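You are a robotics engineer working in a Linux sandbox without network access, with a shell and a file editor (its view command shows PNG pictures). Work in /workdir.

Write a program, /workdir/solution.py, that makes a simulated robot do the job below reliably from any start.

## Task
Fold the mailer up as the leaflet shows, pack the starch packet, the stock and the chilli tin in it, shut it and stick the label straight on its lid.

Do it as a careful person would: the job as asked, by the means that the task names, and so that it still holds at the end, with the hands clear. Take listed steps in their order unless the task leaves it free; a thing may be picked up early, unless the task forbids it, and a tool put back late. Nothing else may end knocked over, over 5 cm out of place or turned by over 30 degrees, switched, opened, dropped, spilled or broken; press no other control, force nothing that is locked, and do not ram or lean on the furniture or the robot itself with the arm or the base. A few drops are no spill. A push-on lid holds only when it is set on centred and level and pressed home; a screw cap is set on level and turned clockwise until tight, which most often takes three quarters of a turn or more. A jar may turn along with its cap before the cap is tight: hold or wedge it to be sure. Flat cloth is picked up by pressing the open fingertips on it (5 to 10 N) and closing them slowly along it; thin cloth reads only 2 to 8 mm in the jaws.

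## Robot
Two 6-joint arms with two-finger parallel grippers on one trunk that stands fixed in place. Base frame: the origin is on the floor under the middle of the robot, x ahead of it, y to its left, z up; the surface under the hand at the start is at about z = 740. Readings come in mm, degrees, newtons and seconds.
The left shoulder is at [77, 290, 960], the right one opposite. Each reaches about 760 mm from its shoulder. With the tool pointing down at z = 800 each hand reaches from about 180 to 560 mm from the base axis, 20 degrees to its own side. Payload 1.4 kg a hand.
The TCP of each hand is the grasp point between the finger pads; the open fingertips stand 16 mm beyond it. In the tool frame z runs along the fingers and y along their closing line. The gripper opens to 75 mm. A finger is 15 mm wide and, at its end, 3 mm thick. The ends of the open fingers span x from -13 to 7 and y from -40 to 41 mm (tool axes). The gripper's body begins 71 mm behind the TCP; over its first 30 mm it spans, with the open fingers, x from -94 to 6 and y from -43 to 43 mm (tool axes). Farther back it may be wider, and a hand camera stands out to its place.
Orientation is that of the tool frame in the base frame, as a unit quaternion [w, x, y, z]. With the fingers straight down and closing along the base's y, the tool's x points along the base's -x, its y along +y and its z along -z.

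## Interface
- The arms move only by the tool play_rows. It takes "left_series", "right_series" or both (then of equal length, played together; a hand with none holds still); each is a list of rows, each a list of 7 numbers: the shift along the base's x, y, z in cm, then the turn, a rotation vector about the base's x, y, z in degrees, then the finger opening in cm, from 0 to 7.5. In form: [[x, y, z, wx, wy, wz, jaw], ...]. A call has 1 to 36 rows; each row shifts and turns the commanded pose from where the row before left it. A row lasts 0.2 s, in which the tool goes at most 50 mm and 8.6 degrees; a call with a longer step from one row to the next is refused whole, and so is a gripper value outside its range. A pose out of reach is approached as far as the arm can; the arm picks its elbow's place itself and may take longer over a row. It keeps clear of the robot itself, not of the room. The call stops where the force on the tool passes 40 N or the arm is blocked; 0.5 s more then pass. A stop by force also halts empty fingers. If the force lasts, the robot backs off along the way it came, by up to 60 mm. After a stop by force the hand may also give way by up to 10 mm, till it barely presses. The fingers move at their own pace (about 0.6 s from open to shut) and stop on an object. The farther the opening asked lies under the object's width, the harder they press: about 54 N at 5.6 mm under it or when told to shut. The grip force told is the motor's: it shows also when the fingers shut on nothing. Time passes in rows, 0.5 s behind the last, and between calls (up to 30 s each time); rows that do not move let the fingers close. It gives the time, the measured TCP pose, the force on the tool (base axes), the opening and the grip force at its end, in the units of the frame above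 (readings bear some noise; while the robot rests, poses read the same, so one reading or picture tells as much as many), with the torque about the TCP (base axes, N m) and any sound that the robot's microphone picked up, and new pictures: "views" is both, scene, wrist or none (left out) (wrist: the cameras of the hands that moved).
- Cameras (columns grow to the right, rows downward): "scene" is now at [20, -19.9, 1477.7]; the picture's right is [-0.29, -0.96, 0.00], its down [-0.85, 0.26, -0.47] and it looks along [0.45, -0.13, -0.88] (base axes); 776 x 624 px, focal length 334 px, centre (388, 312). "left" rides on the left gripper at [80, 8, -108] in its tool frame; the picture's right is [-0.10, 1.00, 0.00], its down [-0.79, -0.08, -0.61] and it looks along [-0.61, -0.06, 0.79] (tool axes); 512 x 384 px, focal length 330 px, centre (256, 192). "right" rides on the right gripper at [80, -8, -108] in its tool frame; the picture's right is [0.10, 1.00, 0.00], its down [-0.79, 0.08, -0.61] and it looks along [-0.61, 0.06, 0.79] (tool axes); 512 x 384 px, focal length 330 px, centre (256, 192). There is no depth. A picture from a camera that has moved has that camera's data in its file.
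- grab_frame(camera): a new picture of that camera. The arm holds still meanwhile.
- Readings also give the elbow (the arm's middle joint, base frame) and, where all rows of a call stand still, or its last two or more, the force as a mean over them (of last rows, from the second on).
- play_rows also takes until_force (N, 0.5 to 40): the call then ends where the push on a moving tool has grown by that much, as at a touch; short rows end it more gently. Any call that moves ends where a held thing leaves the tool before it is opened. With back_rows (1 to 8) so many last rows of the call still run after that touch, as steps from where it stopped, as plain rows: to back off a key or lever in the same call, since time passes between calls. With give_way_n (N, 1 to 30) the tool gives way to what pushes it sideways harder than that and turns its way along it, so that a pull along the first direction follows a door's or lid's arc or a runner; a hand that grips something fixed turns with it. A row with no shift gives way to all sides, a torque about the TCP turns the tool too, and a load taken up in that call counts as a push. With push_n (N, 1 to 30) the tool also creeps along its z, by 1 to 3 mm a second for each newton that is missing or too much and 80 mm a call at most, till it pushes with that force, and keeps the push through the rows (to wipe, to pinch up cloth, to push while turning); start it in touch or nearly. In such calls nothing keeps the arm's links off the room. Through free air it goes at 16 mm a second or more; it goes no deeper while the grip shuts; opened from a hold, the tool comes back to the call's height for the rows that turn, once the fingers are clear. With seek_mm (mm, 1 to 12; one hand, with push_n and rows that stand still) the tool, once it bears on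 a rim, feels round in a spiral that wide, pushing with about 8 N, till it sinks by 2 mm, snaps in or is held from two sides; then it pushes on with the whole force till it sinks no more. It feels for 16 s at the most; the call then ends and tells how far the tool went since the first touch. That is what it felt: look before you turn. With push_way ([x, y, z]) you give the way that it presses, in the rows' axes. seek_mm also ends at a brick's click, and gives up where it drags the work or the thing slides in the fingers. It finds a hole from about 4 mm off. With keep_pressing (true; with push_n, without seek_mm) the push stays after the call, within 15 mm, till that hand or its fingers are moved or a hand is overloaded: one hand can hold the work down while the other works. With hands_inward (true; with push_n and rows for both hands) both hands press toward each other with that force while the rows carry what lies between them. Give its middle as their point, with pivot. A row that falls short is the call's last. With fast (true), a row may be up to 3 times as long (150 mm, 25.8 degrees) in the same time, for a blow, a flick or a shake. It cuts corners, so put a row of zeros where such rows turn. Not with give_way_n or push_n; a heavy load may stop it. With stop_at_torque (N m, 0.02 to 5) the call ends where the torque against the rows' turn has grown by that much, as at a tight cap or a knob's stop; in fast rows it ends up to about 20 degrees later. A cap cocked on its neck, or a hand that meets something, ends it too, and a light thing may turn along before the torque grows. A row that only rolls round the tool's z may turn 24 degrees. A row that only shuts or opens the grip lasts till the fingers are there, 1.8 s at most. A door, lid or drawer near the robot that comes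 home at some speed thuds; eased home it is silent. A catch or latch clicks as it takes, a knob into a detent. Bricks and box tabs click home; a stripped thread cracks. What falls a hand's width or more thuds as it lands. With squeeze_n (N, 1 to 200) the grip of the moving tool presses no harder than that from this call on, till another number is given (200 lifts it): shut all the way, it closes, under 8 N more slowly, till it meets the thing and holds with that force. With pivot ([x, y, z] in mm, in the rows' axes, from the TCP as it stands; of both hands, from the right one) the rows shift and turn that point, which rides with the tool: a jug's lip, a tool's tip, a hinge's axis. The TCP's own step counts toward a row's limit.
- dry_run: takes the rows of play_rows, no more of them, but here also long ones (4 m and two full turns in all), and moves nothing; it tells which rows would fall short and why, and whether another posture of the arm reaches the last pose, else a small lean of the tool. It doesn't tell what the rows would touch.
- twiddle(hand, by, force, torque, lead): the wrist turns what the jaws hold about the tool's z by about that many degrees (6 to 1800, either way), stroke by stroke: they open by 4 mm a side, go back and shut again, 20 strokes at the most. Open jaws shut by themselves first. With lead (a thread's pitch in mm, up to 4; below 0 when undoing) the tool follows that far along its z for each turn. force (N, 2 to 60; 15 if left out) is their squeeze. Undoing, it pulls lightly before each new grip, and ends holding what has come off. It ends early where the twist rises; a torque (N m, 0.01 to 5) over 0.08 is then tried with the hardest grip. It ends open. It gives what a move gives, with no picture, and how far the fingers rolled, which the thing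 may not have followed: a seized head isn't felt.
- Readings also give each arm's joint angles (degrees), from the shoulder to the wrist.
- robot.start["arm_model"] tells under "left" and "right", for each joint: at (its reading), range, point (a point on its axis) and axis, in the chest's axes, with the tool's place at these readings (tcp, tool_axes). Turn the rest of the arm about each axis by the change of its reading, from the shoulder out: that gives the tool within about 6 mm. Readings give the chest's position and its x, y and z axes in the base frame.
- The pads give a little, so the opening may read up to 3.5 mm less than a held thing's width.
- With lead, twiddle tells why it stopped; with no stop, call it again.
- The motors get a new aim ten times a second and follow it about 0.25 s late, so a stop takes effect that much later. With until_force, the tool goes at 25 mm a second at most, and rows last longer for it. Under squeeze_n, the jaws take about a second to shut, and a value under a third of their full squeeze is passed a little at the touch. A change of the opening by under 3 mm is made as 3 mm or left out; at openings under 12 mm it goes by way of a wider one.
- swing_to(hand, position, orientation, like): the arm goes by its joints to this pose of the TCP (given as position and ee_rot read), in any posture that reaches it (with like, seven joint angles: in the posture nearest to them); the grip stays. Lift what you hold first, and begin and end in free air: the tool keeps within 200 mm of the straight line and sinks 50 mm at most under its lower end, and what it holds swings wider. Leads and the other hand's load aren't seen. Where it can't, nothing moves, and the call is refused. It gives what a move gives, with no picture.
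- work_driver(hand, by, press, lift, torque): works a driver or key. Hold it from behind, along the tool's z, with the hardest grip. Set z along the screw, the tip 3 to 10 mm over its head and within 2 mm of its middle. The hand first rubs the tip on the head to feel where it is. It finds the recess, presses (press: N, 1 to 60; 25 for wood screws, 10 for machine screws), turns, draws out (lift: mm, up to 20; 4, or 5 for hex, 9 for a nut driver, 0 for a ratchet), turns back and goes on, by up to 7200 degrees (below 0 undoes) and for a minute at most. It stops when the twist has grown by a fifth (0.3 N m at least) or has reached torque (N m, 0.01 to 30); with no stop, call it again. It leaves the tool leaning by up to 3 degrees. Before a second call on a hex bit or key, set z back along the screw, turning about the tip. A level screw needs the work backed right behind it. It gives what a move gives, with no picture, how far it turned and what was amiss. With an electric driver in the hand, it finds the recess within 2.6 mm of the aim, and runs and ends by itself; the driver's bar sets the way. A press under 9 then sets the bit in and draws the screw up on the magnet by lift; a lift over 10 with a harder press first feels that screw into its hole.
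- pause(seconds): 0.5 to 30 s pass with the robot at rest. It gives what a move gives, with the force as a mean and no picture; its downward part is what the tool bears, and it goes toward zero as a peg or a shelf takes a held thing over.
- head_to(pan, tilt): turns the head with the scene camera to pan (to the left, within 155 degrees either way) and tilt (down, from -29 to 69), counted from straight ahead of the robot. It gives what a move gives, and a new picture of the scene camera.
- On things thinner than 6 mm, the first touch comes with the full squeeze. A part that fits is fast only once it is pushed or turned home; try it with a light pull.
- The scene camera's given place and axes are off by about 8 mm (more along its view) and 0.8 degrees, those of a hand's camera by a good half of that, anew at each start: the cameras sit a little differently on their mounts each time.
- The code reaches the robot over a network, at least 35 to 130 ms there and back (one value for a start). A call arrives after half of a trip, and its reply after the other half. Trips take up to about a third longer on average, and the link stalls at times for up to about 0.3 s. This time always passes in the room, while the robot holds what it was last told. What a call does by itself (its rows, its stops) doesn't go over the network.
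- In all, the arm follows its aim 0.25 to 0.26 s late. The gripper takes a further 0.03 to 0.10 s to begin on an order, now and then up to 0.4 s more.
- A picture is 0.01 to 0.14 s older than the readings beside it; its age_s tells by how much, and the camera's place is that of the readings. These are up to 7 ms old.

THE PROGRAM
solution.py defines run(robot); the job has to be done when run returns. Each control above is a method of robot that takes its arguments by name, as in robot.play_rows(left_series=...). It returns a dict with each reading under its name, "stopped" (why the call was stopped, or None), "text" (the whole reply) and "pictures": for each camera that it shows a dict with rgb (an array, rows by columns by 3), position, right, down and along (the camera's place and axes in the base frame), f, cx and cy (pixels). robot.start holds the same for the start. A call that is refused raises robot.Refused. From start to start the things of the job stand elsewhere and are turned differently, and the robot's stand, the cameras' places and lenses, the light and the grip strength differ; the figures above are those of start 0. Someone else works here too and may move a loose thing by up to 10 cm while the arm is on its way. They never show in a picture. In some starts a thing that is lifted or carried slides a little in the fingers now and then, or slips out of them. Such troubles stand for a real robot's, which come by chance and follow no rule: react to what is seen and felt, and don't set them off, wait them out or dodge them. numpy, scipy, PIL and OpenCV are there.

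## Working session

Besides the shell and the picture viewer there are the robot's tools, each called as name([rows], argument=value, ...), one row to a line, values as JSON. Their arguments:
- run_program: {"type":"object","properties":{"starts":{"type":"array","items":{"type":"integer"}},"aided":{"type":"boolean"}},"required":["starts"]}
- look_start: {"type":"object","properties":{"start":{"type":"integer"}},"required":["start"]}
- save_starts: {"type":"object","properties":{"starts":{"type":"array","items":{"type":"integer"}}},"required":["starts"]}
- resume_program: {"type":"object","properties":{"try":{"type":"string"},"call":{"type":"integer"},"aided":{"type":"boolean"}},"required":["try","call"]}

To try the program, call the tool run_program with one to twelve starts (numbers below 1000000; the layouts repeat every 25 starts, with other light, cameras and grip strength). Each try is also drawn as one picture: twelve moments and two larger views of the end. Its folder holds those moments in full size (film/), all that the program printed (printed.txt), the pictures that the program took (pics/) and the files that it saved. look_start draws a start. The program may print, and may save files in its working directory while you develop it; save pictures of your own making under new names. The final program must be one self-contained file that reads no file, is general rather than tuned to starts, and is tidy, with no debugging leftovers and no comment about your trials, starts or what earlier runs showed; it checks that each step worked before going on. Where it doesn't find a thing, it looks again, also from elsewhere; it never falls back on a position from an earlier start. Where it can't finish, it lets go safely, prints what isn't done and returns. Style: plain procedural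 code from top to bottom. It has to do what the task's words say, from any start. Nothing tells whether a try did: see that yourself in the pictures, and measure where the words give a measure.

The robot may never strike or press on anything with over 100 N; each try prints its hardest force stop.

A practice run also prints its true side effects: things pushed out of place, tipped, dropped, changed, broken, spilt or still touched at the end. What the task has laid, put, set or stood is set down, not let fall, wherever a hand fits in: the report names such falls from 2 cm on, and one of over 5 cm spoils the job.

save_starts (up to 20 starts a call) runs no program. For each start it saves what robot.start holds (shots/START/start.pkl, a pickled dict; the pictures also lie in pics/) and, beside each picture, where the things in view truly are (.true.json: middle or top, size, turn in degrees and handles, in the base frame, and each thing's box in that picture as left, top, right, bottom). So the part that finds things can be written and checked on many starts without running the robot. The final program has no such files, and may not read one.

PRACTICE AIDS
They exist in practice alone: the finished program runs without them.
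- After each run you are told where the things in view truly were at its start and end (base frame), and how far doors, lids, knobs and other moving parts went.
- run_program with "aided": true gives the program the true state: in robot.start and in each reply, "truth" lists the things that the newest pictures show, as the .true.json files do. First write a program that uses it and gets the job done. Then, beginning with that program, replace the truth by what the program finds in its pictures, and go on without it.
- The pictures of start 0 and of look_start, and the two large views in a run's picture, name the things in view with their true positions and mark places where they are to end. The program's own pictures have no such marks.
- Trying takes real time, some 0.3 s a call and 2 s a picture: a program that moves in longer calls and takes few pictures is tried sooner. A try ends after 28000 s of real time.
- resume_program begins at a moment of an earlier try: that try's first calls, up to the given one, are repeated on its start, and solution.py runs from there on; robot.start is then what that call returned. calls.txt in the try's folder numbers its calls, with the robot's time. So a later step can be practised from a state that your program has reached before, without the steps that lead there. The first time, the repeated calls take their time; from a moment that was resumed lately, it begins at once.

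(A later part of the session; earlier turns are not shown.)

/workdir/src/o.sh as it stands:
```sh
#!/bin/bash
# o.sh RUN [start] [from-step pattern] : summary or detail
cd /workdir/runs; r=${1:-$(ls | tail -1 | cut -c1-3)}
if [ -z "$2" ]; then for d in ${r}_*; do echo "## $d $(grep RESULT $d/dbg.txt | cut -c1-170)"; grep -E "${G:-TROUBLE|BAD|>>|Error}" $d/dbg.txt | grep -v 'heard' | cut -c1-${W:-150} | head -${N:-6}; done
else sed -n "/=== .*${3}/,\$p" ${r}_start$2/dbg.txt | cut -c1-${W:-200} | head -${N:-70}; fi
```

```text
truly, parts that move: mailer left inner wall turns from 90 (shut) to 0 (open) degrees: 0 at the start, 0 to 0 on the way, 0 at the end; mailer left wall top turns from 90 (shut) to 0 (open) degrees: 0 at the start, 0 to 0.1 on the way, 0 at the end; mailer front wall turns from 90 (shut) to 0 (open) degrees: 0 at the start, 0 to 0.6 on the way, 0.5 at the end; mailer left outer wall turns from 90 (shut) to 0 (open) degrees: 0 at the start, 0 to 0.4 on the way, -0 at the end; mailer left front ear turns from 90 (shut) to 0 (open) degrees: -0 at the start, -0 to 0.3 on the way, 0.3 at the end; mailer back wall turns from 90 (shut) to 0 (open) degrees: -0 at the start, -0.5 to 92.2 on the way, 34.2 at the end; mailer left back ear turns from 90 (shut) to 0 (open) degrees: 0 at the start, 0 to 172 on the way, 90.1 at the end; mailer right front ear turns from 90 (shut) to 0 (open) degrees: -0 at the start, -0 to 0.1 on the way, 0.1 at the end
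FAILED fold the front ears: RuntimeError('fold the front ears: the mailer is not to be seen')

start 112: the program ran to its end; ended at 436 s after 155 calls; force stops 1, the hardest at 51 N; side effects: kit box right back ear is still touched; kit box right inner is still touched; picture: runs/080_start112/film.png
truly, at the start (base frame, mm): mailer middle [379.0, 75.0, 741.0], turned -123.0 degrees; starch packet middle [370.0, 480.0, 754.0], turned -69.0 degrees; mailer inside top [382.0, 73.0, 743.0], turned -123.0 degrees; stock middle [455.0, 507.0, 754.0], turned -69.0 degrees; chilli tin middle [284.0, 452.0, 754.0], turned -72.0 degrees; label middle [334.0, -302.0, 815.0], turned -87.0 degrees; label feeder middle [369.0, -301.0, 777.0], turned -87.0 degrees; mailer right lid wing middle [472.0, -139.0, 741.0], turned to 0.0 degrees (shut 90.0, open 0.0); mailer right back ear middle [386.0, -93.0, 741.0], turned to 0.0 degrees (shut 90.0, open 0.0); white goods tray middle [368.0, 479.0, 747.0], turned -72.0 degrees; mailer right inner wall middle [255.0, -117.0, 741.0], turned to 0.0 degrees (shut 90.0, open 0.0); mailer right wall top middle [276.0, -84.0, 741.0], turned to 0.0 degrees (shut 90.0, open 0.0); mailer right outer wall middle [298.0, -51.0, 741.0], turned to 0.0 degrees (shut 90.0, open 0.0); mailer lid middle [542.0, -30.0, 741.0], turned to -0.0 degrees (shut 90.0, open 0.0); mailer left front ear middle [372.0, 243.0, 741.0], turned to -0.0 degrees (shut 90.0, open 0.0); mailer tuck flap middle [620.0, -80.0, 741.0], turned to -0.0 degrees (shut 90.0, open 0.0)
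truly, at the end (base frame, mm): mailer middle [529.0, 63.0, 785.0], turned -135.0 degrees; starch packet middle [370.0, 480.0, 754.0], turned -69.0 degrees; mailer inside top [532.0, 60.0, 786.0], turned -135.0 degrees; stock middle [455.0, 507.0, 754.0], turned -69.0 degrees; chilli tin middle [284.0, 452.0, 754.0], turned -72.0 degrees; label middle [334.0, -302.0, 815.0], turned -87.0 degrees; mailer right back ear middle [467.0, -67.0, 782.0], turned to 46.1 degrees (shut 90.0, open 0.0); mailer right outer wall middle [426.0, -37.0, 746.0], turned to 17.1 degrees (shut 90.0, open 0.0); mailer right wall top middle [398.0, -65.0, 745.0], turned to 0.8 degrees (shut 90.0, open 0.0); mailer right lid wing middle [479.0, -122.0, 866.0], turned to 0.0 degrees (shut 90.0, open 0.0); mailer right front ear middle [418.0, 9.0, 782.0], turned to 86.5 degrees (shut 90.0, open 0.0); mailer right inner wall middle [369.0, -92.0, 744.0], turned to 1.1 degrees (shut 90.0, open 0.0); mailer back wall middle [568.0, 5.0, 822.0], turned to 75.1 degrees (shut 90.0, open 0.0); mailer lid middle [566.0, -36.0, 908.0], turned to -7.8 degrees (shut 90.0, open 0.0); mailer front wall middle [475.0, 103.0, 815.0], turned to 84.2 degrees (shut 90.0, open 0.0); mailer tuck flap middle [568.0, -79.0, 991.0], turned to -1.5 degrees (shut 90.0, open 0.0)
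truly, parts that move: mailer right lid wing turns from 90 (shut) to 0 (open) degrees: 0 at the start, 0 to 0.1 on the way, 0 at the end; mailer right back ear turns from 90 (shut) to 0 (open) degrees: 0 at the start, 0 to 172 on the way, 46.1 at the end; mailer right inner wall turns from 90 (shut) to 0 (open) degrees: 0 at the start, 0 to 1.4 on the way, 1.1 at the end; mailer right wall top turns from 90 (shut) to 0 (open) degrees: 0 at the start, 0 to 1 on the way, 0.8 at the end; mailer right outer wall turns from 90 (shut) to 0 (open) degrees: 0 at the start, 0 to 28.8 on the way, 17.1 at the end; mailer lid turns from 90 (shut) to 0 (open) degrees: -0 at the start, -7.9 to 0.1 on the way, -7.8 at the end; mailer left front ear turns from 90 (shut) to 0 (open) degrees: -0 at the start, -76.3 to 163.4 on the way, 86.7 at the end; mailer tuck flap turns from 90 (shut) to 0 (open) degrees: -0 at the start, -1.5 to 0.1 on the way, -1.5 at the end
FAILED fold the left side wall: RuntimeError('fold the left side wall: stopped in row 9 (right hand): the force on the tool passed its limit at 51 N (the readings are from after the stop); the commanded pose is now the measured one')

start 113: the program ran to its end; ended at 478 s after 168 calls; force stops 1, the hardest at 40 N; side effects: kit box right back ear is still touched; kit box right inner is still touched; picture: runs/080_start113/film.png
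truly, at the start (base frame, mm): mailer middle [450.0, 161.0, 741.0], turned -61.0 degrees; starch packet middle [507.0, 504.0, 754.0], turned -91.0 degrees; mailer inside top [454.0, 163.0, 743.0], turned -61.0 degrees; stock middle [596.0, 498.0, 754.0], turned -91.0 degrees; chilli tin middle [416.0, 511.0, 754.0], turned -94.0 degrees; label middle [488.0, -295.0, 815.0], turned -103.0 degrees; label feeder middle [523.0, -303.0, 777.0], turned -103.0 degrees; mailer left inner wall middle [339.0, 362.0, 741.0], turned to 0.0 degrees (shut 90.0, open 0.0); mailer left wall top middle [358.0, 327.0, 741.0], turned to 0.0 degrees (shut 90.0, open 0.0); mailer left outer wall middle [378.0, 292.0, 741.0], turned to 0.0 degrees (shut 90.0, open 0.0); mailer left front ear middle [299.0, 235.0, 741.0], turned to -0.0 degrees (shut 90.0, open 0.0); mailer left back ear middle [468.0, 328.0, 741.0], turned to 0.0 degrees (shut 90.0, open 0.0); mailer right front ear middle [432.0, -6.0, 741.0], turned to -0.0 degrees (shut 90.0, open 0.0); mailer right inner wall middle [561.0, -39.0, 741.0], turned to 0.0 degrees (shut 90.0, open 0.0); mailer right wall top middle [542.0, -5.0, 741.0], turned to 0.0 degrees (shut 90.0, open 0.0); mailer front wall middle [365.0, 114.0, 741.0], turned to 0.0 degrees (shut 90.0, open 0.0)
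truly, at the end (base frame, mm): mailer middle [492.0, 10.0, 798.0], turned -129.0 degrees; starch packet middle [507.0, 504.0, 754.0], turned -91.0 degrees; mailer inside top [495.0, 7.0, 800.0], turned -129.0 degrees; stock middle [596.0, 498.0, 754.0], turned -91.0 degrees; chilli tin middle [416.0, 511.0, 754.0], turned -94.0 degrees; label middle [488.0, -296.0, 815.0], turned -103.0 degrees; mailer right back ear middle [444.0, -123.0, 786.0], turned to 52.6 degrees (shut 90.0, open 0.0); mailer right outer wall middle [404.0, -98.0, 749.0], turned to 20.5 degrees (shut 90.0, open 0.0); mailer right wall top middle [378.0, -128.0, 746.0], turned to 1.8 degrees (shut 90.0, open 0.0); mailer right front ear middle [388.0, -55.0, 783.0], turned to 86.2 degrees (shut 90.0, open 0.0); mailer right lid wing middle [455.0, -183.0, 867.0], turned to 0.0 degrees (shut 90.0, open 0.0); mailer right inner wall middle [352.0, -158.0, 746.0], turned to 1.9 degrees (shut 90.0, open 0.0); mailer back wall middle [534.0, -46.0, 836.0], turned to 74.9 degrees (shut 90.0, open 0.0); mailer lid middle [529.0, -91.0, 920.0], turned to -7.3 degrees (shut 90.0, open 0.0); mailer front wall middle [432.0, 43.0, 826.0], turned to 84.3 degrees (shut 90.0, open 0.0); mailer left front ear middle [516.0, 104.0, 876.0], turned to 85.7 degrees (shut 90.0, open 0.0)
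truly, parts that move: mailer left inner wall turns from 90 (shut) to 0 (open) degrees: 0 at the start, -0.7 to 0 on the way, -0.1 at the end; mailer left wall top turns from 90 (shut) to 0 (open) degrees: 0 at the start, -0.7 to 0.3 on the way, 0.2 at the end; mailer left outer wall turns from 90 (shut) to 0 (open) degrees: 0 at the start, -0.4 to 3.2 on the way, 0.1 at the end; mailer left front ear turns from 90 (shut) to 0 (open) degrees: -0 at the start, -64.8 to 163.9 on the way, 85.7 at the end; mailer left back ear turns from 90 (shut) to 0 (open) degrees: 0 at the start, 0 to 172 on the way, 90.4 at the end; mailer right front ear turns from 90 (shut) to 0 (open) degrees: -0 at the start, -64.8 to 164.9 on the way, 86.2 at the end; mailer right inner wall turns from 90 (shut) to 0 (open) degrees: 0 at the start, -0.5 to 1.9 on the way, 1.9 at the end; mailer right wall top turns from 90 (shut) to 0 (open) degrees: 0 at the start, -0.5 to 1.8 on the way, 1.8 at the end
FAILED fold the left side wall: RuntimeError('fold the left side wall: stopped in row 9 (right hand): the force on the tool passed its limit at 40 N (the readings are from after the stop); the commanded pose is now the measured one')

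start 116: the program ran to its end; ended at 428 s after 151 calls; force stops 0; side effects: kit box right back ear is still touched; kit box right dust is still touched; picture: runs/080_start116/film.png
truly, at the start (base frame, mm): mailer middle [349.0, -95.0, 741.0], turned -67.0 degrees; starch packet middle [443.0, 329.0, 754.0], turned -92.0 degrees; mailer inside top [353.0, -93.0, 743.0], turned -67.0 degrees; stock middle [532.0, 322.0, 754.0], turned -92.0 degrees; chilli tin middle [353.0, 337.0, 754.0], turned -95.0 degrees; label middle [351.0, -449.0, 815.0], turned -116.0 degrees; mailer front wall middle [259.0, -133.0, 741.0], turned to 0.0 degrees (shut 90.0, open 0.0); mailer left front ear middle [207.0, -5.0, 741.0], turned to -0.0 degrees (shut 90.0, open 0.0); mailer left outer wall middle [291.0, 43.0, 741.0], turned to 0.0 degrees (shut 90.0, open 0.0); mailer left wall top middle [276.0, 80.0, 741.0], turned to 0.0 degrees (shut 90.0, open 0.0); mailer back wall middle [440.0, -57.0, 741.0], turned to -0.0 degrees (shut 90.0, open 0.0); mailer right front ear middle [314.0, -259.0, 741.0], turned to -0.0 degrees (shut 90.0, open 0.0); mailer left back ear middle [385.0, 70.0, 741.0], turned to 0.0 degrees (shut 90.0, open 0.0); mailer left inner wall middle [260.0, 116.0, 741.0], turned to 0.0 degrees (shut 90.0, open 0.0); mailer right outer wall middle [408.0, -233.0, 741.0], turned to 0.0 degrees (shut 90.0, open 0.0); white goods tray middle [440.0, 330.0, 747.0], turned -95.0 degrees
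truly, at the end (base frame, mm): mailer middle [539.0, -33.0, 745.0], turned -147.0 degrees; starch packet middle [443.0, 329.0, 754.0], turned -92.0 degrees; mailer inside top [541.0, -36.0, 746.0], turned -147.0 degrees; stock middle [532.0, 322.0, 754.0], turned -92.0 degrees; chilli tin middle [353.0, 337.0, 754.0], turned -95.0 degrees; mailer right back ear middle [451.0, -143.0, 776.0], turned to 35.0 degrees (shut 90.0, open 0.0); mailer right outer wall middle [413.0, -114.0, 741.0], turned to 1.8 degrees (shut 90.0, open 0.0); mailer right wall top middle [379.0, -136.0, 742.0], turned to 0.8 degrees (shut 90.0, open 0.0); mailer right front ear middle [424.0, -62.0, 779.0], turned to 86.3 degrees (shut 90.0, open 0.0); mailer right lid wing middle [464.0, -163.0, 873.0], turned to -2.6 degrees (shut 90.0, open 0.0); mailer right inner wall middle [346.0, -157.0, 743.0], turned to 0.6 degrees (shut 90.0, open 0.0); mailer back wall middle [571.0, -85.0, 781.0], turned to 91.5 degrees (shut 90.0, open 0.0); mailer lid middle [572.0, -92.0, 877.0], turned to -9.3 degrees (shut 90.0, open 0.0); mailer front wall middle [503.0, 21.0, 781.0], turned to 84.1 degrees (shut 90.0, open 0.0); mailer tuck flap middle [577.0, -105.0, 969.0], turned to -1.4 degrees (shut 90.0, open 0.0); mailer left back ear middle [648.0, -2.0, 783.0], turned to 90.2 degrees (shut 90.0, open 0.0)
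truly, parts that move: mailer front wall turns from 90 (shut) to 0 (open) degrees: 0 at the start, 0 to 160.7 on the way, 84.1 at the end; mailer left front ear turns from 90 (shut) to 0 (open) degrees: -0 at the start, -75.1 to 163 on the way, 86.6 at the end; mailer left outer wall turns from 90 (shut) to 0 (open) degrees: 0 at the start, 0 to 1.2 on the way, 0 at the end; mailer left wall top turns from 90 (shut) to 0 (open) degrees: 0 at the start, -0.1 to 0.3 on the way, -0 at the end; mailer back wall turns from 90 (shut) to 0 (open) degrees: -0 at the start, -0.2 to 92.2 on the way, 91.5 at the end; mailer right front ear turns from 90 (shut) to 0 (open) degrees: -0 at the start, -75.1 to 164.3 on the way, 86.3 at the end; mailer left back ear turns from 90 (shut) to 0 (open) degrees: 0 at the start, 0 to 172 on the way, 90.2 at the end; mailer left inner wall turns from 90 (shut) to 0 (open) degrees: 0 at the start, -0.1 to 0.2 on the way, 0 at the end
FAILED fold the left side wall: RuntimeError('fold the left side wall: the mailer is not to be seen')

start 120: the program ran to its end; ended at 277 s after 87 calls; force stops 0; side effects: kit box left side is still touched; kit box left inner is still touched; picture: runs/080_start120/film.png
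truly, at the start (base frame, mm): mailer middle [296.0, 20.0, 741.0], turned -92.0 degrees; starch packet middle [381.0, 365.0, 754.0], turned -100.0 degrees; mailer inside top [300.0, 20.0, 743.0], turned -92.0 degrees; stock middle [467.0, 344.0, 754.0], turned -100.0 degrees; chilli tin middle [292.0, 386.0, 754.0], turned -103.0 degrees; label middle [332.0, -421.0, 815.0], turned -76.0 degrees; mailer left inner wall middle [305.0, 249.0, 741.0], turned to 0.0 degrees (shut 90.0, open 0.0); mailer right outer wall middle [290.0, -130.0, 741.0], turned to 0.0 degrees (shut 90.0, open 0.0); mailer left wall top middle [303.0, 210.0, 741.0], turned to 0.0 degrees (shut 90.0, open 0.0); white goods tray middle [378.0, 365.0, 747.0], turned -103.0 degrees; mailer right front ear middle [194.0, -114.0, 741.0], turned to -0.0 degrees (shut 90.0, open 0.0); mailer front wall middle [198.0, 24.0, 741.0], turned to 0.0 degrees (shut 90.0, open 0.0); mailer right wall top middle [288.0, -170.0, 741.0], turned to 0.0 degrees (shut 90.0, open 0.0); mailer left outer wall middle [302.0, 170.0, 741.0], turned to 0.0 degrees (shut 90.0, open 0.0); mailer right back ear middle [387.0, -122.0, 741.0], turned to 0.0 degrees (shut 90.0, open 0.0); mailer back wall middle [394.0, 16.0, 741.0], turned to -0.0 degrees (shut 90.0, open 0.0)
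truly, at the end (base frame, mm): mailer middle [355.0, -3.0, 742.0], turned -88.0 degrees; starch packet middle [381.0, 365.0, 754.0], turned -100.0 degrees; mailer inside top [359.0, -3.0, 743.0], turned -88.0 degrees; stock middle [467.0, 344.0, 754.0], turned -100.0 degrees; chilli tin middle [292.0, 386.0, 754.0], turned -103.0 degrees; label middle [332.0, -421.0, 815.0], turned -76.0 degrees; mailer left wall top middle [349.0, 187.0, 741.0], turned to 0.5 degrees (shut 90.0, open 0.0); mailer left outer wall middle [351.0, 147.0, 741.0], turned to -0.1 degrees (shut 90.0, open 0.0); mailer left inner wall middle [348.0, 226.0, 741.0], turned to -0.5 degrees (shut 90.0, open 0.0); mailer right outer wall middle [359.0, -153.0, 742.0], turned to -0.0 degrees (shut 90.0, open 0.0); mailer left front ear middle [254.0, 132.0, 742.0], turned to 0.9 degrees (shut 90.0, open 0.0); mailer right front ear middle [262.0, -143.0, 742.0], turned to 0.0 degrees (shut 90.0, open 0.0); mailer right wall top middle [360.0, -193.0, 742.0], turned to 0.2 degrees (shut 90.0, open 0.0); mailer right back ear middle [433.0, -110.0, 784.0], turned to 90.3 degrees (shut 90.0, open 0.0); mailer right inner wall middle [362.0, -232.0, 742.0], turned to -0.2 degrees (shut 90.0, open 0.0); mailer left back ear middle [427.0, 109.0, 784.0], turned to 91.0 degrees (shut 90.0, open 0.0)
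truly, parts that move: mailer left inner wall turns from 90 (shut) to 0 (open) degrees: 0 at the start, -0.5 to 0 on the way, -0.5 at the end; mailer right outer wall turns from 90 (shut) to 0 (open) degrees: 0 at the start, 0 to 0.1 on the way, -0 at the end; mailer left wall top turns from 90 (shut) to 0 (open) degrees: 0 at the start, 0 to 0.5 on the way, 0.5 at the end; mailer right front ear turns from 90 (shut) to 0 (open) degrees: -0 at the start, -0 to -0 on the way, 0 at the end; mailer front wall turns from 90 (shut) to 0 (open) degrees: 0 at the start, 0 to 0.4 on the way, 0.3 at the end; mailer right wall top turns from 90 (shut) to 0 (open) degrees: 0 at the start, 0 to 0.2 on the way, 0.2 at the end; mailer left outer wall turns from 90 (shut) to 0 (open) degrees: 0 at the start, -0.1 to 1.2 on the way, -0.1 at the end; mailer right back ear turns from 90 (shut) to 0 (open) degrees: 0 at the start, -0.1 to 172 on the way, 90.3 at the end
FAILED fold the front ears: RuntimeError('fold the front ears: the fingers missed a front ear')

start 121: the program ran to its end; ended at 242 s after 73 calls; force stops 0; side effects: kit box left side is still touched; kit box left inner is still touched; picture: runs/080_start121/film.png
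truly, at the start (base frame, mm): mailer middle [322.0, 75.0, 741.0], turned -80.0 degrees; starch packet middle [390.0, 477.0, 754.0], turned -94.0 degrees; mailer inside top [326.0, 75.0, 743.0], turned -80.0 degrees; stock middle [478.0, 465.0, 754.0], turned -94.0 degrees; chilli tin middle [299.0, 488.0, 754.0], turned -97.0 degrees; label middle [344.0, -311.0, 815.0], turned -73.0 degrees; label feeder middle [378.0, -301.0, 777.0], turned -73.0 degrees; mailer right inner wall middle [361.0, -151.0, 741.0], turned to 0.0 degrees (shut 90.0, open 0.0); mailer right wall top middle [354.0, -113.0, 741.0], turned to 0.0 degrees (shut 90.0, open 0.0); mailer right outer wall middle [347.0, -73.0, 741.0], turned to 0.0 degrees (shut 90.0, open 0.0); mailer right back ear middle [440.0, -45.0, 741.0], turned to 0.0 degrees (shut 90.0, open 0.0); mailer right front ear middle [250.0, -77.0, 741.0], turned to -0.0 degrees (shut 90.0, open 0.0); mailer left inner wall middle [283.0, 300.0, 741.0], turned to 0.0 degrees (shut 90.0, open 0.0); white goods tray middle [387.0, 477.0, 747.0], turned -97.0 degrees; mailer left wall top middle [290.0, 262.0, 741.0], turned to 0.0 degrees (shut 90.0, open 0.0); mailer left outer wall middle [296.0, 222.0, 741.0], turned to 0.0 degrees (shut 90.0, open 0.0)
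truly, at the end (base frame, mm): mailer middle [368.0, 50.0, 742.0], turned -87.0 degrees; starch packet middle [390.0, 477.0, 754.0], turned -94.0 degrees; mailer inside top [372.0, 50.0, 743.0], turned -87.0 degrees; stock middle [478.0, 465.0, 754.0], turned -94.0 degrees; chilli tin middle [299.0, 488.0, 754.0], turned -97.0 degrees; label middle [344.0, -311.0, 815.0], turned -73.0 degrees; mailer left wall top middle [358.0, 240.0, 741.0], turned to 0.5 degrees (shut 90.0, open 0.0); mailer left outer wall middle [360.0, 200.0, 741.0], turned to -0.0 degrees (shut 90.0, open 0.0); mailer left inner wall middle [356.0, 279.0, 741.0], turned to -0.4 degrees (shut 90.0, open 0.0); mailer right outer wall middle [376.0, -100.0, 742.0], turned to -0.0 degrees (shut 90.0, open 0.0); mailer right front ear middle [279.0, -93.0, 742.0], turned to 0.3 degrees (shut 90.0, open 0.0); mailer left front ear middle [264.0, 182.0, 742.0], turned to 0.1 degrees (shut 90.0, open 0.0); mailer right wall top middle [378.0, -140.0, 742.0], turned to -0.1 degrees (shut 90.0, open 0.0); mailer right inner wall middle [381.0, -179.0, 742.0], turned to 0.1 degrees (shut 90.0, open 0.0); mailer left back ear middle [437.0, 164.0, 784.0], turned to 89.8 degrees (shut 90.0, open 0.0); mailer right back ear middle [449.0, -56.0, 784.0], turned to 89.6 degrees (shut 90.0, open 0.0)
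truly, parts that move: mailer right inner wall turns from 90 (shut) to 0 (open) degrees: 0 at the start, 0 to 0.1 on the way, 0.1 at the end; mailer right wall top turns from 90 (shut) to 0 (open) degrees: 0 at the start, -0.1 to 0.1 on the way, -0.1 at the end; mailer right outer wall turns from 90 (shut) to 0 (open) degrees: 0 at the start, 0 to 0.5 on the way, -0 at the end; mailer right back ear turns from 90 (shut) to 0 (open) degrees: 0 at the start, 0 to 172 on the way, 89.6 at the end; mailer right front ear turns from 90 (shut) to 0 (open) degrees: -0 at the start, -0 to 0.3 on the way, 0.3 at the end; mailer left inner wall turns from 90 (shut) to 0 (open) degrees: 0 at the start, -0.4 to 0 on the way, -0.4 at the end; mailer left wall top turns from 90 (shut) to 0 (open) degrees: 0 at the start, 0 to 0.5 on the way, 0.5 at the end; mailer left outer wall turns from 90 (shut) to 0 (open) degrees: 0 at the start, 0 to 0.2 on the way, -0 at the end
FAILED fold the front ears: RuntimeError('fold the front ears: the fingers missed a front ear')

start 123: the program ran to its end; ended at 312 s after 120 calls; force stops 0; side effects: kit box is still touched; picture: runs/080_start123/film.png
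truly, at the start (base frame, mm): mailer middle [347.0, 99.0, 741.0], turned -96.0 degrees; starch packet middle [423.0, 454.0, 754.0], turned -90.0 degrees; mailer inside top [351.0, 98.0, 743.0], turned -96.0 degrees; stock middle [512.0, 449.0, 754.0], turned -90.0 degrees; chilli tin middle [332.0, 460.0, 754.0], turned -93.0 degrees; label middle [359.0, -351.0, 815.0], turned -77.0 degrees; label feeder middle [394.0, -343.0, 777.0], turned -77.0 degrees; mailer right inner wall middle [325.0, -129.0, 741.0], turned to 0.0 degrees (shut 90.0, open 0.0); mailer right wall top middle [329.0, -90.0, 741.0], turned to 0.0 degrees (shut 90.0, open 0.0); mailer left wall top middle [365.0, 288.0, 741.0], turned to 0.0 degrees (shut 90.0, open 0.0); mailer left inner wall middle [369.0, 327.0, 741.0], turned to 0.0 degrees (shut 90.0, open 0.0); mailer left outer wall middle [362.0, 248.0, 741.0], turned to 0.0 degrees (shut 90.0, open 0.0); mailer left front ear middle [264.0, 245.0, 741.0], turned to -0.0 degrees (shut 90.0, open 0.0); mailer right back ear middle [430.0, -48.0, 741.0], turned to 0.0 degrees (shut 90.0, open 0.0); mailer right outer wall middle [332.0, -51.0, 741.0], turned to 0.0 degrees (shut 90.0, open 0.0); mailer left back ear middle [457.0, 226.0, 741.0], turned to 0.0 degrees (shut 90.0, open 0.0)
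truly, at the end (base frame, mm): mailer middle [447.0, 15.0, 741.0], turned -104.0 degrees; starch packet middle [423.0, 454.0, 754.0], turned -90.0 degrees; mailer inside top [451.0, 14.0, 743.0], turned -104.0 degrees; stock middle [512.0, 449.0, 754.0], turned -90.0 degrees; chilli tin middle [332.0, 460.0, 754.0], turned -93.0 degrees; label middle [359.0, -351.0, 815.0], turned -77.0 degrees; mailer right back ear middle [494.0, -111.0, 784.0], turned to 89.4 degrees (shut 90.0, open 0.0); mailer right outer wall middle [410.0, -131.0, 741.0], turned to 0.0 degrees (shut 90.0, open 0.0); mailer back wall middle [537.0, -8.0, 761.0], turned to 32.6 degrees (shut 90.0, open 0.0); mailer front wall middle [359.0, 37.0, 762.0], turned to 35.2 degrees (shut 90.0, open 0.0); mailer right front ear middle [326.0, -96.0, 762.0], turned to 0.0 degrees (shut 90.0, open 0.0); mailer right wall top middle [401.0, -169.0, 742.0], turned to 0.0 degrees (shut 90.0, open 0.0); mailer right inner wall middle [391.0, -207.0, 742.0], turned to -0.0 degrees (shut 90.0, open 0.0); mailer lid middle [616.0, -28.0, 813.0], turned to -0.5 degrees (shut 90.0, open 0.0); mailer left back ear middle [548.0, 102.0, 784.0], turned to 91.1 degrees (shut 90.0, open 0.0); mailer right lid wing middle [584.0, -154.0, 813.0], turned to 0.0 degrees (shut 90.0, open 0.0)
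truly, parts that move: mailer right inner wall turns from 90 (shut) to 0 (open) degrees: 0 at the start, 0 to 0 on the way, -0 at the end; mailer right wall top turns from 90 (shut) to 0 (open) degrees: 0 at the start, 0 to 0.1 on the way, 0 at the end; mailer left wall top turns from 90 (shut) to 0 (open) degrees: 0 at the start, -0.1 to 0 on the way, -0.1 at the end; mailer left inner wall turns from 90 (shut) to 0 (open) degrees: 0 at the start, 0 to 0 on the way, -0 at the end; mailer left outer wall turns from 90 (shut) to 0 (open) degrees: 0 at the start, -0.1 to 0.2 on the way, 0.1 at the end; mailer left front ear turns from 90 (shut) to 0 (open) degrees: -0 at the start, -0 to 0.1 on the way, 0.1 at the end; mailer right back ear turns from 90 (shut) to 0 (open) degrees: 0 at the start, -0.1 to 172 on the way, 89.4 at the end; mailer right outer wall turns from 90 (shut) to 0 (open) degrees: 0 at the start, 0 to 1.3 on the way, 0 at the end
FAILED raise the front wall: RuntimeError('raise the front wall: the front wall does not stay up')
```

```bash
cd /workdir; N=8 W=170 src/o.sh 080 | sed -E 's/RESULT.*//'
```

```text
## 080_start100 
   >> right hand out of reach, approached as far as the arm can row 1 (row 1: the arm would meet the robot's body; short by 11.0 mm and 3.0 degrees)
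   TROUBLE raise the front wall: a pose is out of reach
   VISION BAD q=0.48 at [ 361. -129.    1.] err[-7.3  3.6  0.3]  17.6s
   TROUBLE fold the front ears: the fingers missed a front ear
   VISION BAD q=0.59 at [ 360. -130.    1.] err[0.5 1.9 0.1] FW+98 3.1s
   TROUBLE fold the front ears: the fingers missed a front ear

## 080_start101 
   TROUBLE raise the front wall: the front wall does not stay up
   VISION BAD q=0.71 at [426.   1.  -2.] err[ 2.  -1.3  0.1] RO-17 2.3s
   >> the right forearm leant on something, up to 11 N 
   TROUBLE take the label: stopped in row 16 (right hand): the arm was blocked; the commanded pose is now the measured one
   >> the right forearm leant on something, up to 20 N 
   >> the right forearm leant on something, up to 41 N 
   >> hardest press of base, trunk or arm so far 41 N
   TROUBLE take the label: stopped in row 4 (right hand): the arm was blocked (forearm on something outside); the commanded pose is now the measured one
## 080_start103 
   TROUBLE fold the right back ear: a back ear does not fold
   TROUBLE raise the front wall: the front wall does not stay up
   TROUBLE fold the left side wall: stopped in row 7 (right hand): the arm was blocked; the commanded pose is now the measured one
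   VISION BAD q=0.62 at [485.  47. -31.] err[-0.6 -2.1 -0.5] RBE+27 RO-6 15.5s
   >> left hand out of reach, approached as far as the arm can row 15 (row 15: joint 5 at its end (1 is at the shoulder); short by 25.0 mm and 4.0 degrees)
   TROUBLE fold the left side wall: a pose is out of reach

## 080_start105 
   TROUBLE fold the left back ear: a back ear does not fold
   TROUBLE fold the right back ear: a back ear does not fold
   TROUBLE raise the front wall: the finger missed the front wall
   TROUBLE raise the front wall: the front wall does not stay up

## 080_start108 
   TROUBLE fold the left side wall: stopped in row 8 (right hand): the arm was blocked; the commanded pose is now the measured one
   VISION BAD q=0.48 at [521.  18. -46.] err[-5.   1.8  1.3] RBE+43 12.8s
   TROUBLE fold the left side wall: stopped in row 8 (right hand): the force on the tool passed its limit at 40 N (the readings are from after the stop); the commanded po

## 080_start111 
   >> right hand out of reach, approached as far as the arm can row 16 (row 16: the arm would meet the robot's body; short by 8.0 mm and 2.0 degrees)
   TROUBLE raise the front wall: a pose is out of reach
   VISION BAD q=0.39 at [354. -41.  -3.] err[-12.5   2.6   0.3]  17.4s
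   TROUBLE fold the front ears: the fingers missed a front ear
   TROUBLE fold the front ears: the mailer is not to be seen

## 080_start112 
   TROUBLE raise the front wall: the front wall does not stay up
   TROUBLE fold the left side wall: stopped in row 8 (right hand): the arm was blocked; the commanded pose is now the measured one
   VISION BAD q=0.60 at [526.  65. -47.] err[-0.3  1.6  0.5] RBE+45 13.8s
   TROUBLE fold the left side wall: stopped in row 9 (right hand): the force on the tool passed its limit at 51 N (the readings are from after the stop); the commanded po

## 080_start113 
   TROUBLE fold the right back ear: a back ear does not fold
   TROUBLE raise the front wall: the front wall does not stay up
   TROUBLE fold the left side wall: stopped in row 9 (right hand): the arm was blocked; the commanded pose is now the measured one
   VISION BAD q=0.45 at [494.  14. -42.] err[-7.7 -0.7 -0.2] RBE+31 13.3s
   TROUBLE fold the left side wall: stopped in row 9 (right hand): the force on the tool passed its limit at 40 N (the readings are from after the stop); the commanded po

## 080_start116 
   TROUBLE raise the front wall: the front wall does not stay up
   TROUBLE fold the left side wall: stopped in row 9 (right hand): the arm was blocked; the commanded pose is now the measured one
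   TROUBLE fold the left side wall: the mailer is not to be seen

## 080_start120 
   TROUBLE fold the right back ear: a back ear does not fold
   >> left hand out of reach, approached as far as the arm can row 16 (row 16: the arm would meet the robot's body; short by 4.0 mm and 1.0 degrees)
   TROUBLE raise the front wall: a pose is out of reach
   VISION BAD q=0.45 at [356. -12.   0.] err[-10.6   0.3  -0. ]  16.8s
   TROUBLE fold the front ears: the fingers missed a front ear
   VISION BAD q=0.50 at [355. -11.   0.] err[-3.   1.7 -0.1] FW+101 RFE+70 2.5s
   TROUBLE fold the front ears: the fingers missed a front ear

## 080_start121 
   >> left hand out of reach, approached as far as the arm can row 16 (row 16: the arm would meet the robot's body; short by 4.0 mm and 1.0 degrees)
   TROUBLE raise the front wall: a pose is out of reach
   VISION BAD q=0.40 at [361.  50.   4.] err[-11.   -2.2   0.4] FW+104 15.4s
   TROUBLE fold the front ears: the fingers missed a front ear
   VISION BAD q=0.54 at [361.  52.   3.] err[-1.1  1.5  0.1] FW+105 RFE+36 2.4s
   TROUBLE fold the front ears: the fingers missed a front ear

## 080_start123 
   VISION BAD q=0.31 at [380.  18.  -1.] err[-6.4  0.1  0. ]  2.9s
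   TROUBLE raise the front wall: the front wall does not stay up
   TROUBLE raise the front wall: the front wall does not stay up
```

```bash
cd /workdir && for s in 101 112; do echo "## $s"; N=52 W=170 src/o.sh 080 $s "raise the front wall"; done
```

```text
## 101
=== raise the front wall: call 49 t=160.9
#50 raise_front_wall/pinch:732 R[48 -110 77]e[-6 0 -5]F[-5 -2 1]w36 M[1 0 -1]
#51 raise_front_wall/pinch:733 R[82 -110 50]e[3 0 4]F[-2 -1 0]w2.0 M[1 1 -1]
#52 raise_front_wall/tilt_back_wall:874 L[-53 214 173]e[-2 0 -7]F[-3 0 0]w50 R[95 -110 41]e[5 0 5]F[-4 -2 2]w2.0 M[5 1 -1]t20
#53 raise_front_wall:916 L[-118 85 80]e[1 -2 1]F[1 0 1]w59 M[5 1 -1]t20
#54 raise_front_wall:917 L[-83 91 57]e[-1 3 1]F[-2 0 2]w59 M[5 1 -1]t20
#55 raise_front_wall/tilt_back_wall:874 R[91 -110 44]e[4 2 5]F[5 2 2]w2.0 M[4 2 -1]t17
#56 raise_front_wall/let_go:740 L[-89 90 56]e[-1 3 1]F[0 0 1]w59 R[61 -110 119]e[6 2 4]F[4 2 -1]w36 M[10 2 -1]t30 BW=34
#57 raise_front_wall:920 R[-6 -57 58]e[3 3 4]F[2 0 1]w44 M[10 2 -1]t30
#58 raise_front_wall:921 L[-83 90 56]e[-1 3 1]F[0 0 0]w59 R[-19 -61 29]e[0 0 1]F[0 0 2]w44 M[4 2 -1]t17
#59 raise_front_wall:923 L[-90 88 52]e[-1 9 -3]F[-2 3 -3]w59 R[-19 -63 2]e[4 2 -1]F[0 -1 16]w44 M[7 5 -4] FW=34
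#60 raise_front_wall/hold:709 R[-20 -64 0]e[4 1 -3]F[2 1 23]w44 M[7 5 -4]
#61 raise_front_wall/fold:795 L[-82 88 64]e[1 8 3]F[-3 2 -4]w59 M[7 5 -4] FW=45
#62 raise_front_wall/fold:795 L[-80 88 67]e[-4 8 -2]F[-6 1 -3]w59 M[8 4 -5] FW=48
#63 raise_front_wall:926 L[-104 86 43]e[5 8 5]F[0 2 2]w2.6 M[7 4 -4] FW=44
#64 raise_front_wall:928 R[19 -62 26]e[2 0 3]F[-4 -3 0]w44 M[9 4 -4]t1
#65 raise_front_wall:929 R[18 -63 5]e[1 -1 2]F[0 0 2]w44 M[9 4 -4]t1
#66 raise_front_wall/hold:709 R[15 -65 -1]e[-2 -4 -4]F[1 1 26]w44 M[9 4 -4]
#67 raise_front_wall:931 L[-95 85 54]e[-6 5 -4]F[-3 0 -3]w60 M[9 4 -4] FW=33
#68 raise_front_wall/fold:795 L[-78 85 71]e[-1 4 3]F[-6 -1 -3]w60 M[9 4 -4] FW=52
#69 raise_front_wall/fold:795 L[-60 85 77]e[1 3 4]F[-6 1 2]w60 M[9 4 -4] FW=71
#70 raise_front_wall/fold:795 L[-45 84 72]e[-1 1 -1]F[-5 0 2]w60 M[9 4 -4] FW=87
#71 raise_front_wall/fold:795 L[-41 90 51]e[-12 6 -15]F[-11 2 4]w60 M[9 4 -4] FW=89
#72 raise_front_wall/fold:795 L[-45 92 29]e[-20 9 -28]F[-6 0 2]w60 M[12 5 -6] FW=52
#73 raise_front_wall/hold:709 R[17 -63 2]e[1 -1 -1]F[2 0 12]w44 M[13 5 -6]
#74 raise_front_wall/fold:795 L[-41 93 22]e[-22 10 -26]F[-9 2 8]w60 M[13 5 -6]
#75 raise_front_wall/fold:795 L[-39 93 19]e[-26 9 -19]F[-10 1 16]w60 M[13 5 -6]
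#76 raise_front_wall/fold:795 L[-39 93 15]e[-29 9 -12]F[-13 2 26]w59 M[13 5 -6] FW=58
#77 raise_front_wall:940 L[-113 77 114]e[1 3 1]F[0 1 -2]w60 R[17 -64 1]e[1 -2 -2]F[0 0 22]w44 M[13 5 -6] FW=46
#78 raise_front_wall/look:631 L[-84 206 179]e[0 3 -1]F[-4 0 -1]w51 M[13 5 -6]
   see q=0.56 at [411.   4.  -6.] err[-0.8 -0.7  0.1]  3.9s
   TROUBLE raise the front wall: the front wall does not stay up
#79 recover/withdraw:752 L[-83 206 180]e[0 0 0]F[-1 0 -1]w51 M[1 1 0]
#80 recover:1572 R[18 -64 2]e[2 -2 -1]F[-1 0 14]w44 M[1 1 0]
#81 recover/look:631 L[-51 212 181]e[0 -2 1]F[-4 1 -1]w51 M[1 1 0]
   see q=0.53 at [411.   6.  -6.] err[-0.9  1.1  0.1]  2.4s
#82 release/let_go:740 R[10 -65 82]e[2 -2 -1]F[-1 -1 -2]w44 M[1 -1 0]
#83 raise_front_wall/release:758 R[10 -64 153]e[1 -1 -1]F[-1 -1 -2]w44 M[1 -1 0]
#84 raise_front_wall/hold_down:714 R[25 -59 23]e[3 -2 -2]F[-3 -1 2]w44 M[1 -1 0]
#85 raise_front_wall/hold_down:715 R[22 -59 6]e[0 -2 3]F[-1 -1 2]w44 M[1 -1 0]
#86 hold_down/hold:709 R[20 -61 0]e[-2 -4 -3]F[1 -1 24]w44 M[1 -1 0]
#87 raise_front_wall:935 L[-117 90 77]e[3 -1 -2]F[1 -1 1]w60 M[1 -1 0]
#88 raise_front_wall:936 L[-85 94 51]e[-5 3 -1]F[-1 1 2]w60 M[1 -1 0]
#89 raise_front_wall/fold:795 L[-55 90 79]e[7 -1 11]F[-2 1 -3]w60 M[1 -1 0] FW=76
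#90 raise_front_wall/fold:795 L[-43 90 81]e[4 -1 7]F[-5 1 2]w60 M[1 -1 0] FW=89
#91 raise_front_wall/fold:795 L[-35 93 69]e[-5 2 -4]F[-5 2 4]w60 M[1 -1 0] FW=98
#92 raise_front_wall/fold:795 L[-24 93 57]e[-10 2 -9]F[-8 5 5]w60 M[1 -1 0] FW=118
#93 raise_front_wall/fold:795 L[-16 93 51]e[-11 2 -6]F[-8 1 8]w60 M[1 -1 0] FW=135
#94 raise_front_wall/hold:709 R[21 -59 2]e[0 -2 -1]F[-1 -2 12]w44 M[2 -1 0]
#95 raise_front_wall/fold:795 L[-13 93 46]e[-10 1 -2]F[-9 0 14]w59 M[4 -2 -1] FW=141 LFE=-12 RFE=-12
#96 raise_front_wall/fold:795 L[-9 93 40]e[-12 1 2]F[-12 1 23]w59 M[4 -2 -1] FW=147 LFE=-26 RFE=-26
#97 raise_front_wall/fold:795 L[-6 94 27]e[-13 2 -1]F[-10 1 29]w59 M[4 -2 -1] FW=160 LFE=-70 RFE=-70
## 112
=== raise the front wall: call 62 t=184.6
#63 raise_front_wall/pinch:732 R[49 -113 81]e[-2 -1 -2]F[-4 -3 0]w36 M[-1 1 1]
#64 raise_front_wall/pinch:733 L[-50 213 178]e[-1 1 -2]F[-2 0 -1]w50 R[81 -113 48]e[3 2 2]F[-1 0 2]w2.0 M[-1 4 1]
#65 raise_front_wall/tilt_back_wall:874 L[-59 212 178]e[-1 1 -2]F[-2 0 0]w50 R[93 -111 37]e[3 3 0]F[-6 -3 2]w2.0 M[4 4 0]t20
#66 raise_front_wall:916 L[-118 87 80]e[0 1 1]F[1 1 3]w59 M[4 4 0]t20
#67 raise_front_wall:917 L[-82 87 54]e[-1 1 -1]F[-1 1 2]w59 M[4 4 0]t20
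#68 raise_front_wall/tilt_back_wall:874 R[89 -111 41]e[3 3 2]F[4 2 1]w2.0 M[4 4 0]t17
#69 raise_front_wall/let_go:740 L[-87 86 54]e[-1 1 -1]F[0 0 1]w59 R[58 -113 115]e[3 1 0]F[0 0 -2]w36 M[9 4 0]t30
#70 raise_front_wall:920 R[-7 -59 57]e[1 3 3]F[0 0 2]w44 M[9 4 0]t30
#71 raise_front_wall:921 L[-81 87 54]e[-1 1 -1]F[0 -1 1]w59 R[-18 -64 27]e[0 -2 -1]F[-1 -2 3]w44 M[3 4 0]t16 FW=4
#72 raise_front_wall:923 L[-84 87 53]e[0 6 -2]F[-2 2 -4]w60 R[-20 -65 2]e[2 0 -1]F[4 1 17]w44 M[4 6 -2] FW=37
#73 raise_front_wall/hold:709 R[-21 -66 0]e[1 -1 -3]F[1 0 23]w44 M[4 6 -2]
#74 raise_front_wall/fold:795 L[-77 86 63]e[1 5 1]F[-4 2 -6]w60 M[4 6 -2] FW=46
#75 raise_front_wall/fold:795 L[-71 88 66]e[-3 6 -2]F[-5 1 -5]w60 M[4 5 -2] FW=51
#76 raise_front_wall:926 L[-101 85 41]e[2 4 3]F[0 2 3]w2.7 M[4 5 -2] FW=45
#77 raise_front_wall:928 R[18 -65 23]e[0 -1 0]F[-5 -3 0]w44 M[7 6 -2]t1
#78 raise_front_wall:929 R[19 -65 5]e[1 -1 2]F[1 1 3]w44 M[7 6 -2]t1
#79 raise_front_wall/hold:709 R[16 -66 -2]e[-3 -3 -5]F[1 1 26]w44 M[6 5 -2]
#80 raise_front_wall:931 L[-89 83 55]e[-5 2 -3]F[-2 0 -4]w60 M[6 5 -2] FW=36
#81 raise_front_wall/fold:795 L[-71 83 70]e[1 2 2]F[-4 0 -5]w60 M[7 6 -2] FW=54
#82 raise_front_wall/fold:795 L[-55 83 76]e[1 1 2]F[-6 2 2]w60 M[7 6 -2] FW=74
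#83 raise_front_wall/fold:795 L[-38 83 73]e[2 0 0]F[-7 0 3]w60 M[7 6 -2] FW=94
#84 raise_front_wall/fold:795 L[-36 89 51]e[-12 7 -14]F[-8 3 3]w60 M[7 6 -2] FW=97
#85 raise_front_wall/fold:795 L[-44 94 31]e[-23 12 -26]F[-7 2 2]w60 M[11 6 -4] FW=62
#86 raise_front_wall/hold:709 R[18 -64 2]e[1 0 -1]F[0 1 13]w44 M[12 6 -5] FW=58
#87 raise_front_wall/fold:795 L[-42 93 21]e[-21 11 -26]F[-5 3 4]w60 M[15 6 -6] FW=52
#88 raise_front_wall/fold:795 L[-42 92 17]e[-26 10 -20]F[-9 4 15]w60 M[16 6 -6] FW=54
#89 raise_front_wall/fold:795 L[-42 91 12]e[-29 9 -15]F[-9 2 22]w59 M[16 6 -6] FW=60
#90 raise_front_wall:940 L[-116 70 115]e[1 -2 1]F[1 -1 -2]w60 R[14 -65 0]e[0 -2 -3]F[2 2 23]w44 M[16 6 -6] FW=50
#91 raise_front_wall/look:631 L[-88 199 180]e[0 -2 0]F[-4 0 -2]w51 M[16 6 -6]
   see q=0.63 at [387.  49.  -7.] err[-0.2 -1.2 -0.4]  4.4s
   TROUBLE raise the front wall: the front wall does not stay up
#92 recover/withdraw:752 L[-87 199 180]e[0 0 0]F[-2 0 0]w51 M[0 1 0]
#93 recover:1572 R[15 -64 2]e[2 -1 -1]F[0 0 14]w44 M[0 1 0]
#94 recover/look:631 L[-48 215 179]e[1 1 -1]F[-6 0 0]w51 M[0 1 0]
   see q=0.65 at [387.  50.  -7.] err[ 0.6 -0.2 -0.5]  2.8s
#95 release/let_go:740 R[7 -65 80]e[1 -1 -3]F[-1 0 -2]w44 M[-1 0 1]
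#96 raise_front_wall/release:758 R[7 -65 151]e[0 -1 -3]F[-3 -2 -2]w44 M[-1 0 1]
#97 raise_front_wall/hold_down:714 R[24 -60 26]e[1 -2 1]F[0 0 2]w44 M[-1 0 1]
#98 raise_front_wall/hold_down:715 R[22 -61 5]e[-1 -2 2]F[-2 0 2]w44 M[-1 0 1]
#99 hold_down/hold:709 R[18 -62 -2]e[-5 -4 -5]F[-1 -1 26]w44 M[-1 0 1]
#100 raise_front_wall:935 L[-118 90 78]e[0 -1 -1]F[1 -1 0]w60 M[-1 0 1]
#101 raise_front_wall:936 L[-79 92 52]e[-2 2 0]F[-1 0 2]w60 M[-1 0 1]
#102 raise_front_wall/fold:795 L[-48 87 81]e[12 -3 13]F[-1 0 -2]w60 M[-1 0 1] FW=82
#103 raise_front_wall/fold:795 L[-40 87 80]e[5 -3 6]F[-7 1 3]w60 M[-1 0 1] FW=93
#104 raise_front_wall/fold:795 L[-31 92 70]e[-3 2 -3]F[-7 2 5]w60 M[-1 0 1] FW=103
#105 raise_front_wall/fold:795 L[-18 93 59]e[-6 3 -7]F[-7 2 4]w60 M[-1 0 1] FW=125
#106 raise_front_wall/fold:795 L[-12 93 51]e[-9 3 -5]F[-10 2 11]w60 M[-1 0 1] FW=139 LFE=-7 RFE=-7
#107 raise_front_wall/hold:709 R[20 -60 2]e[-3 -2 -1]F[-3 -3 14]w44 M[-1 0 1]
#108 raise_front_wall/fold:795 L[-10 93 45]e[-8 2 -2]F[-10 1 16]w59 M[2 -1 -1] FW=144 BW=34 LFE=-18 RFE=-18
#109 raise_front_wall/fold:795 L[-7 93 38]e[-10 2 0]F[-12 0 23]w59 M[2 -1 -1] FW=149 LFE=-32 RFE=-32
#110 raise_front_wall/fold:795 L[-4 92 24]e[-12 1 -4]F[-9 -2 28]w59 M[2 -1 -1] FW=161 LFE=-76 RFE=-76
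```

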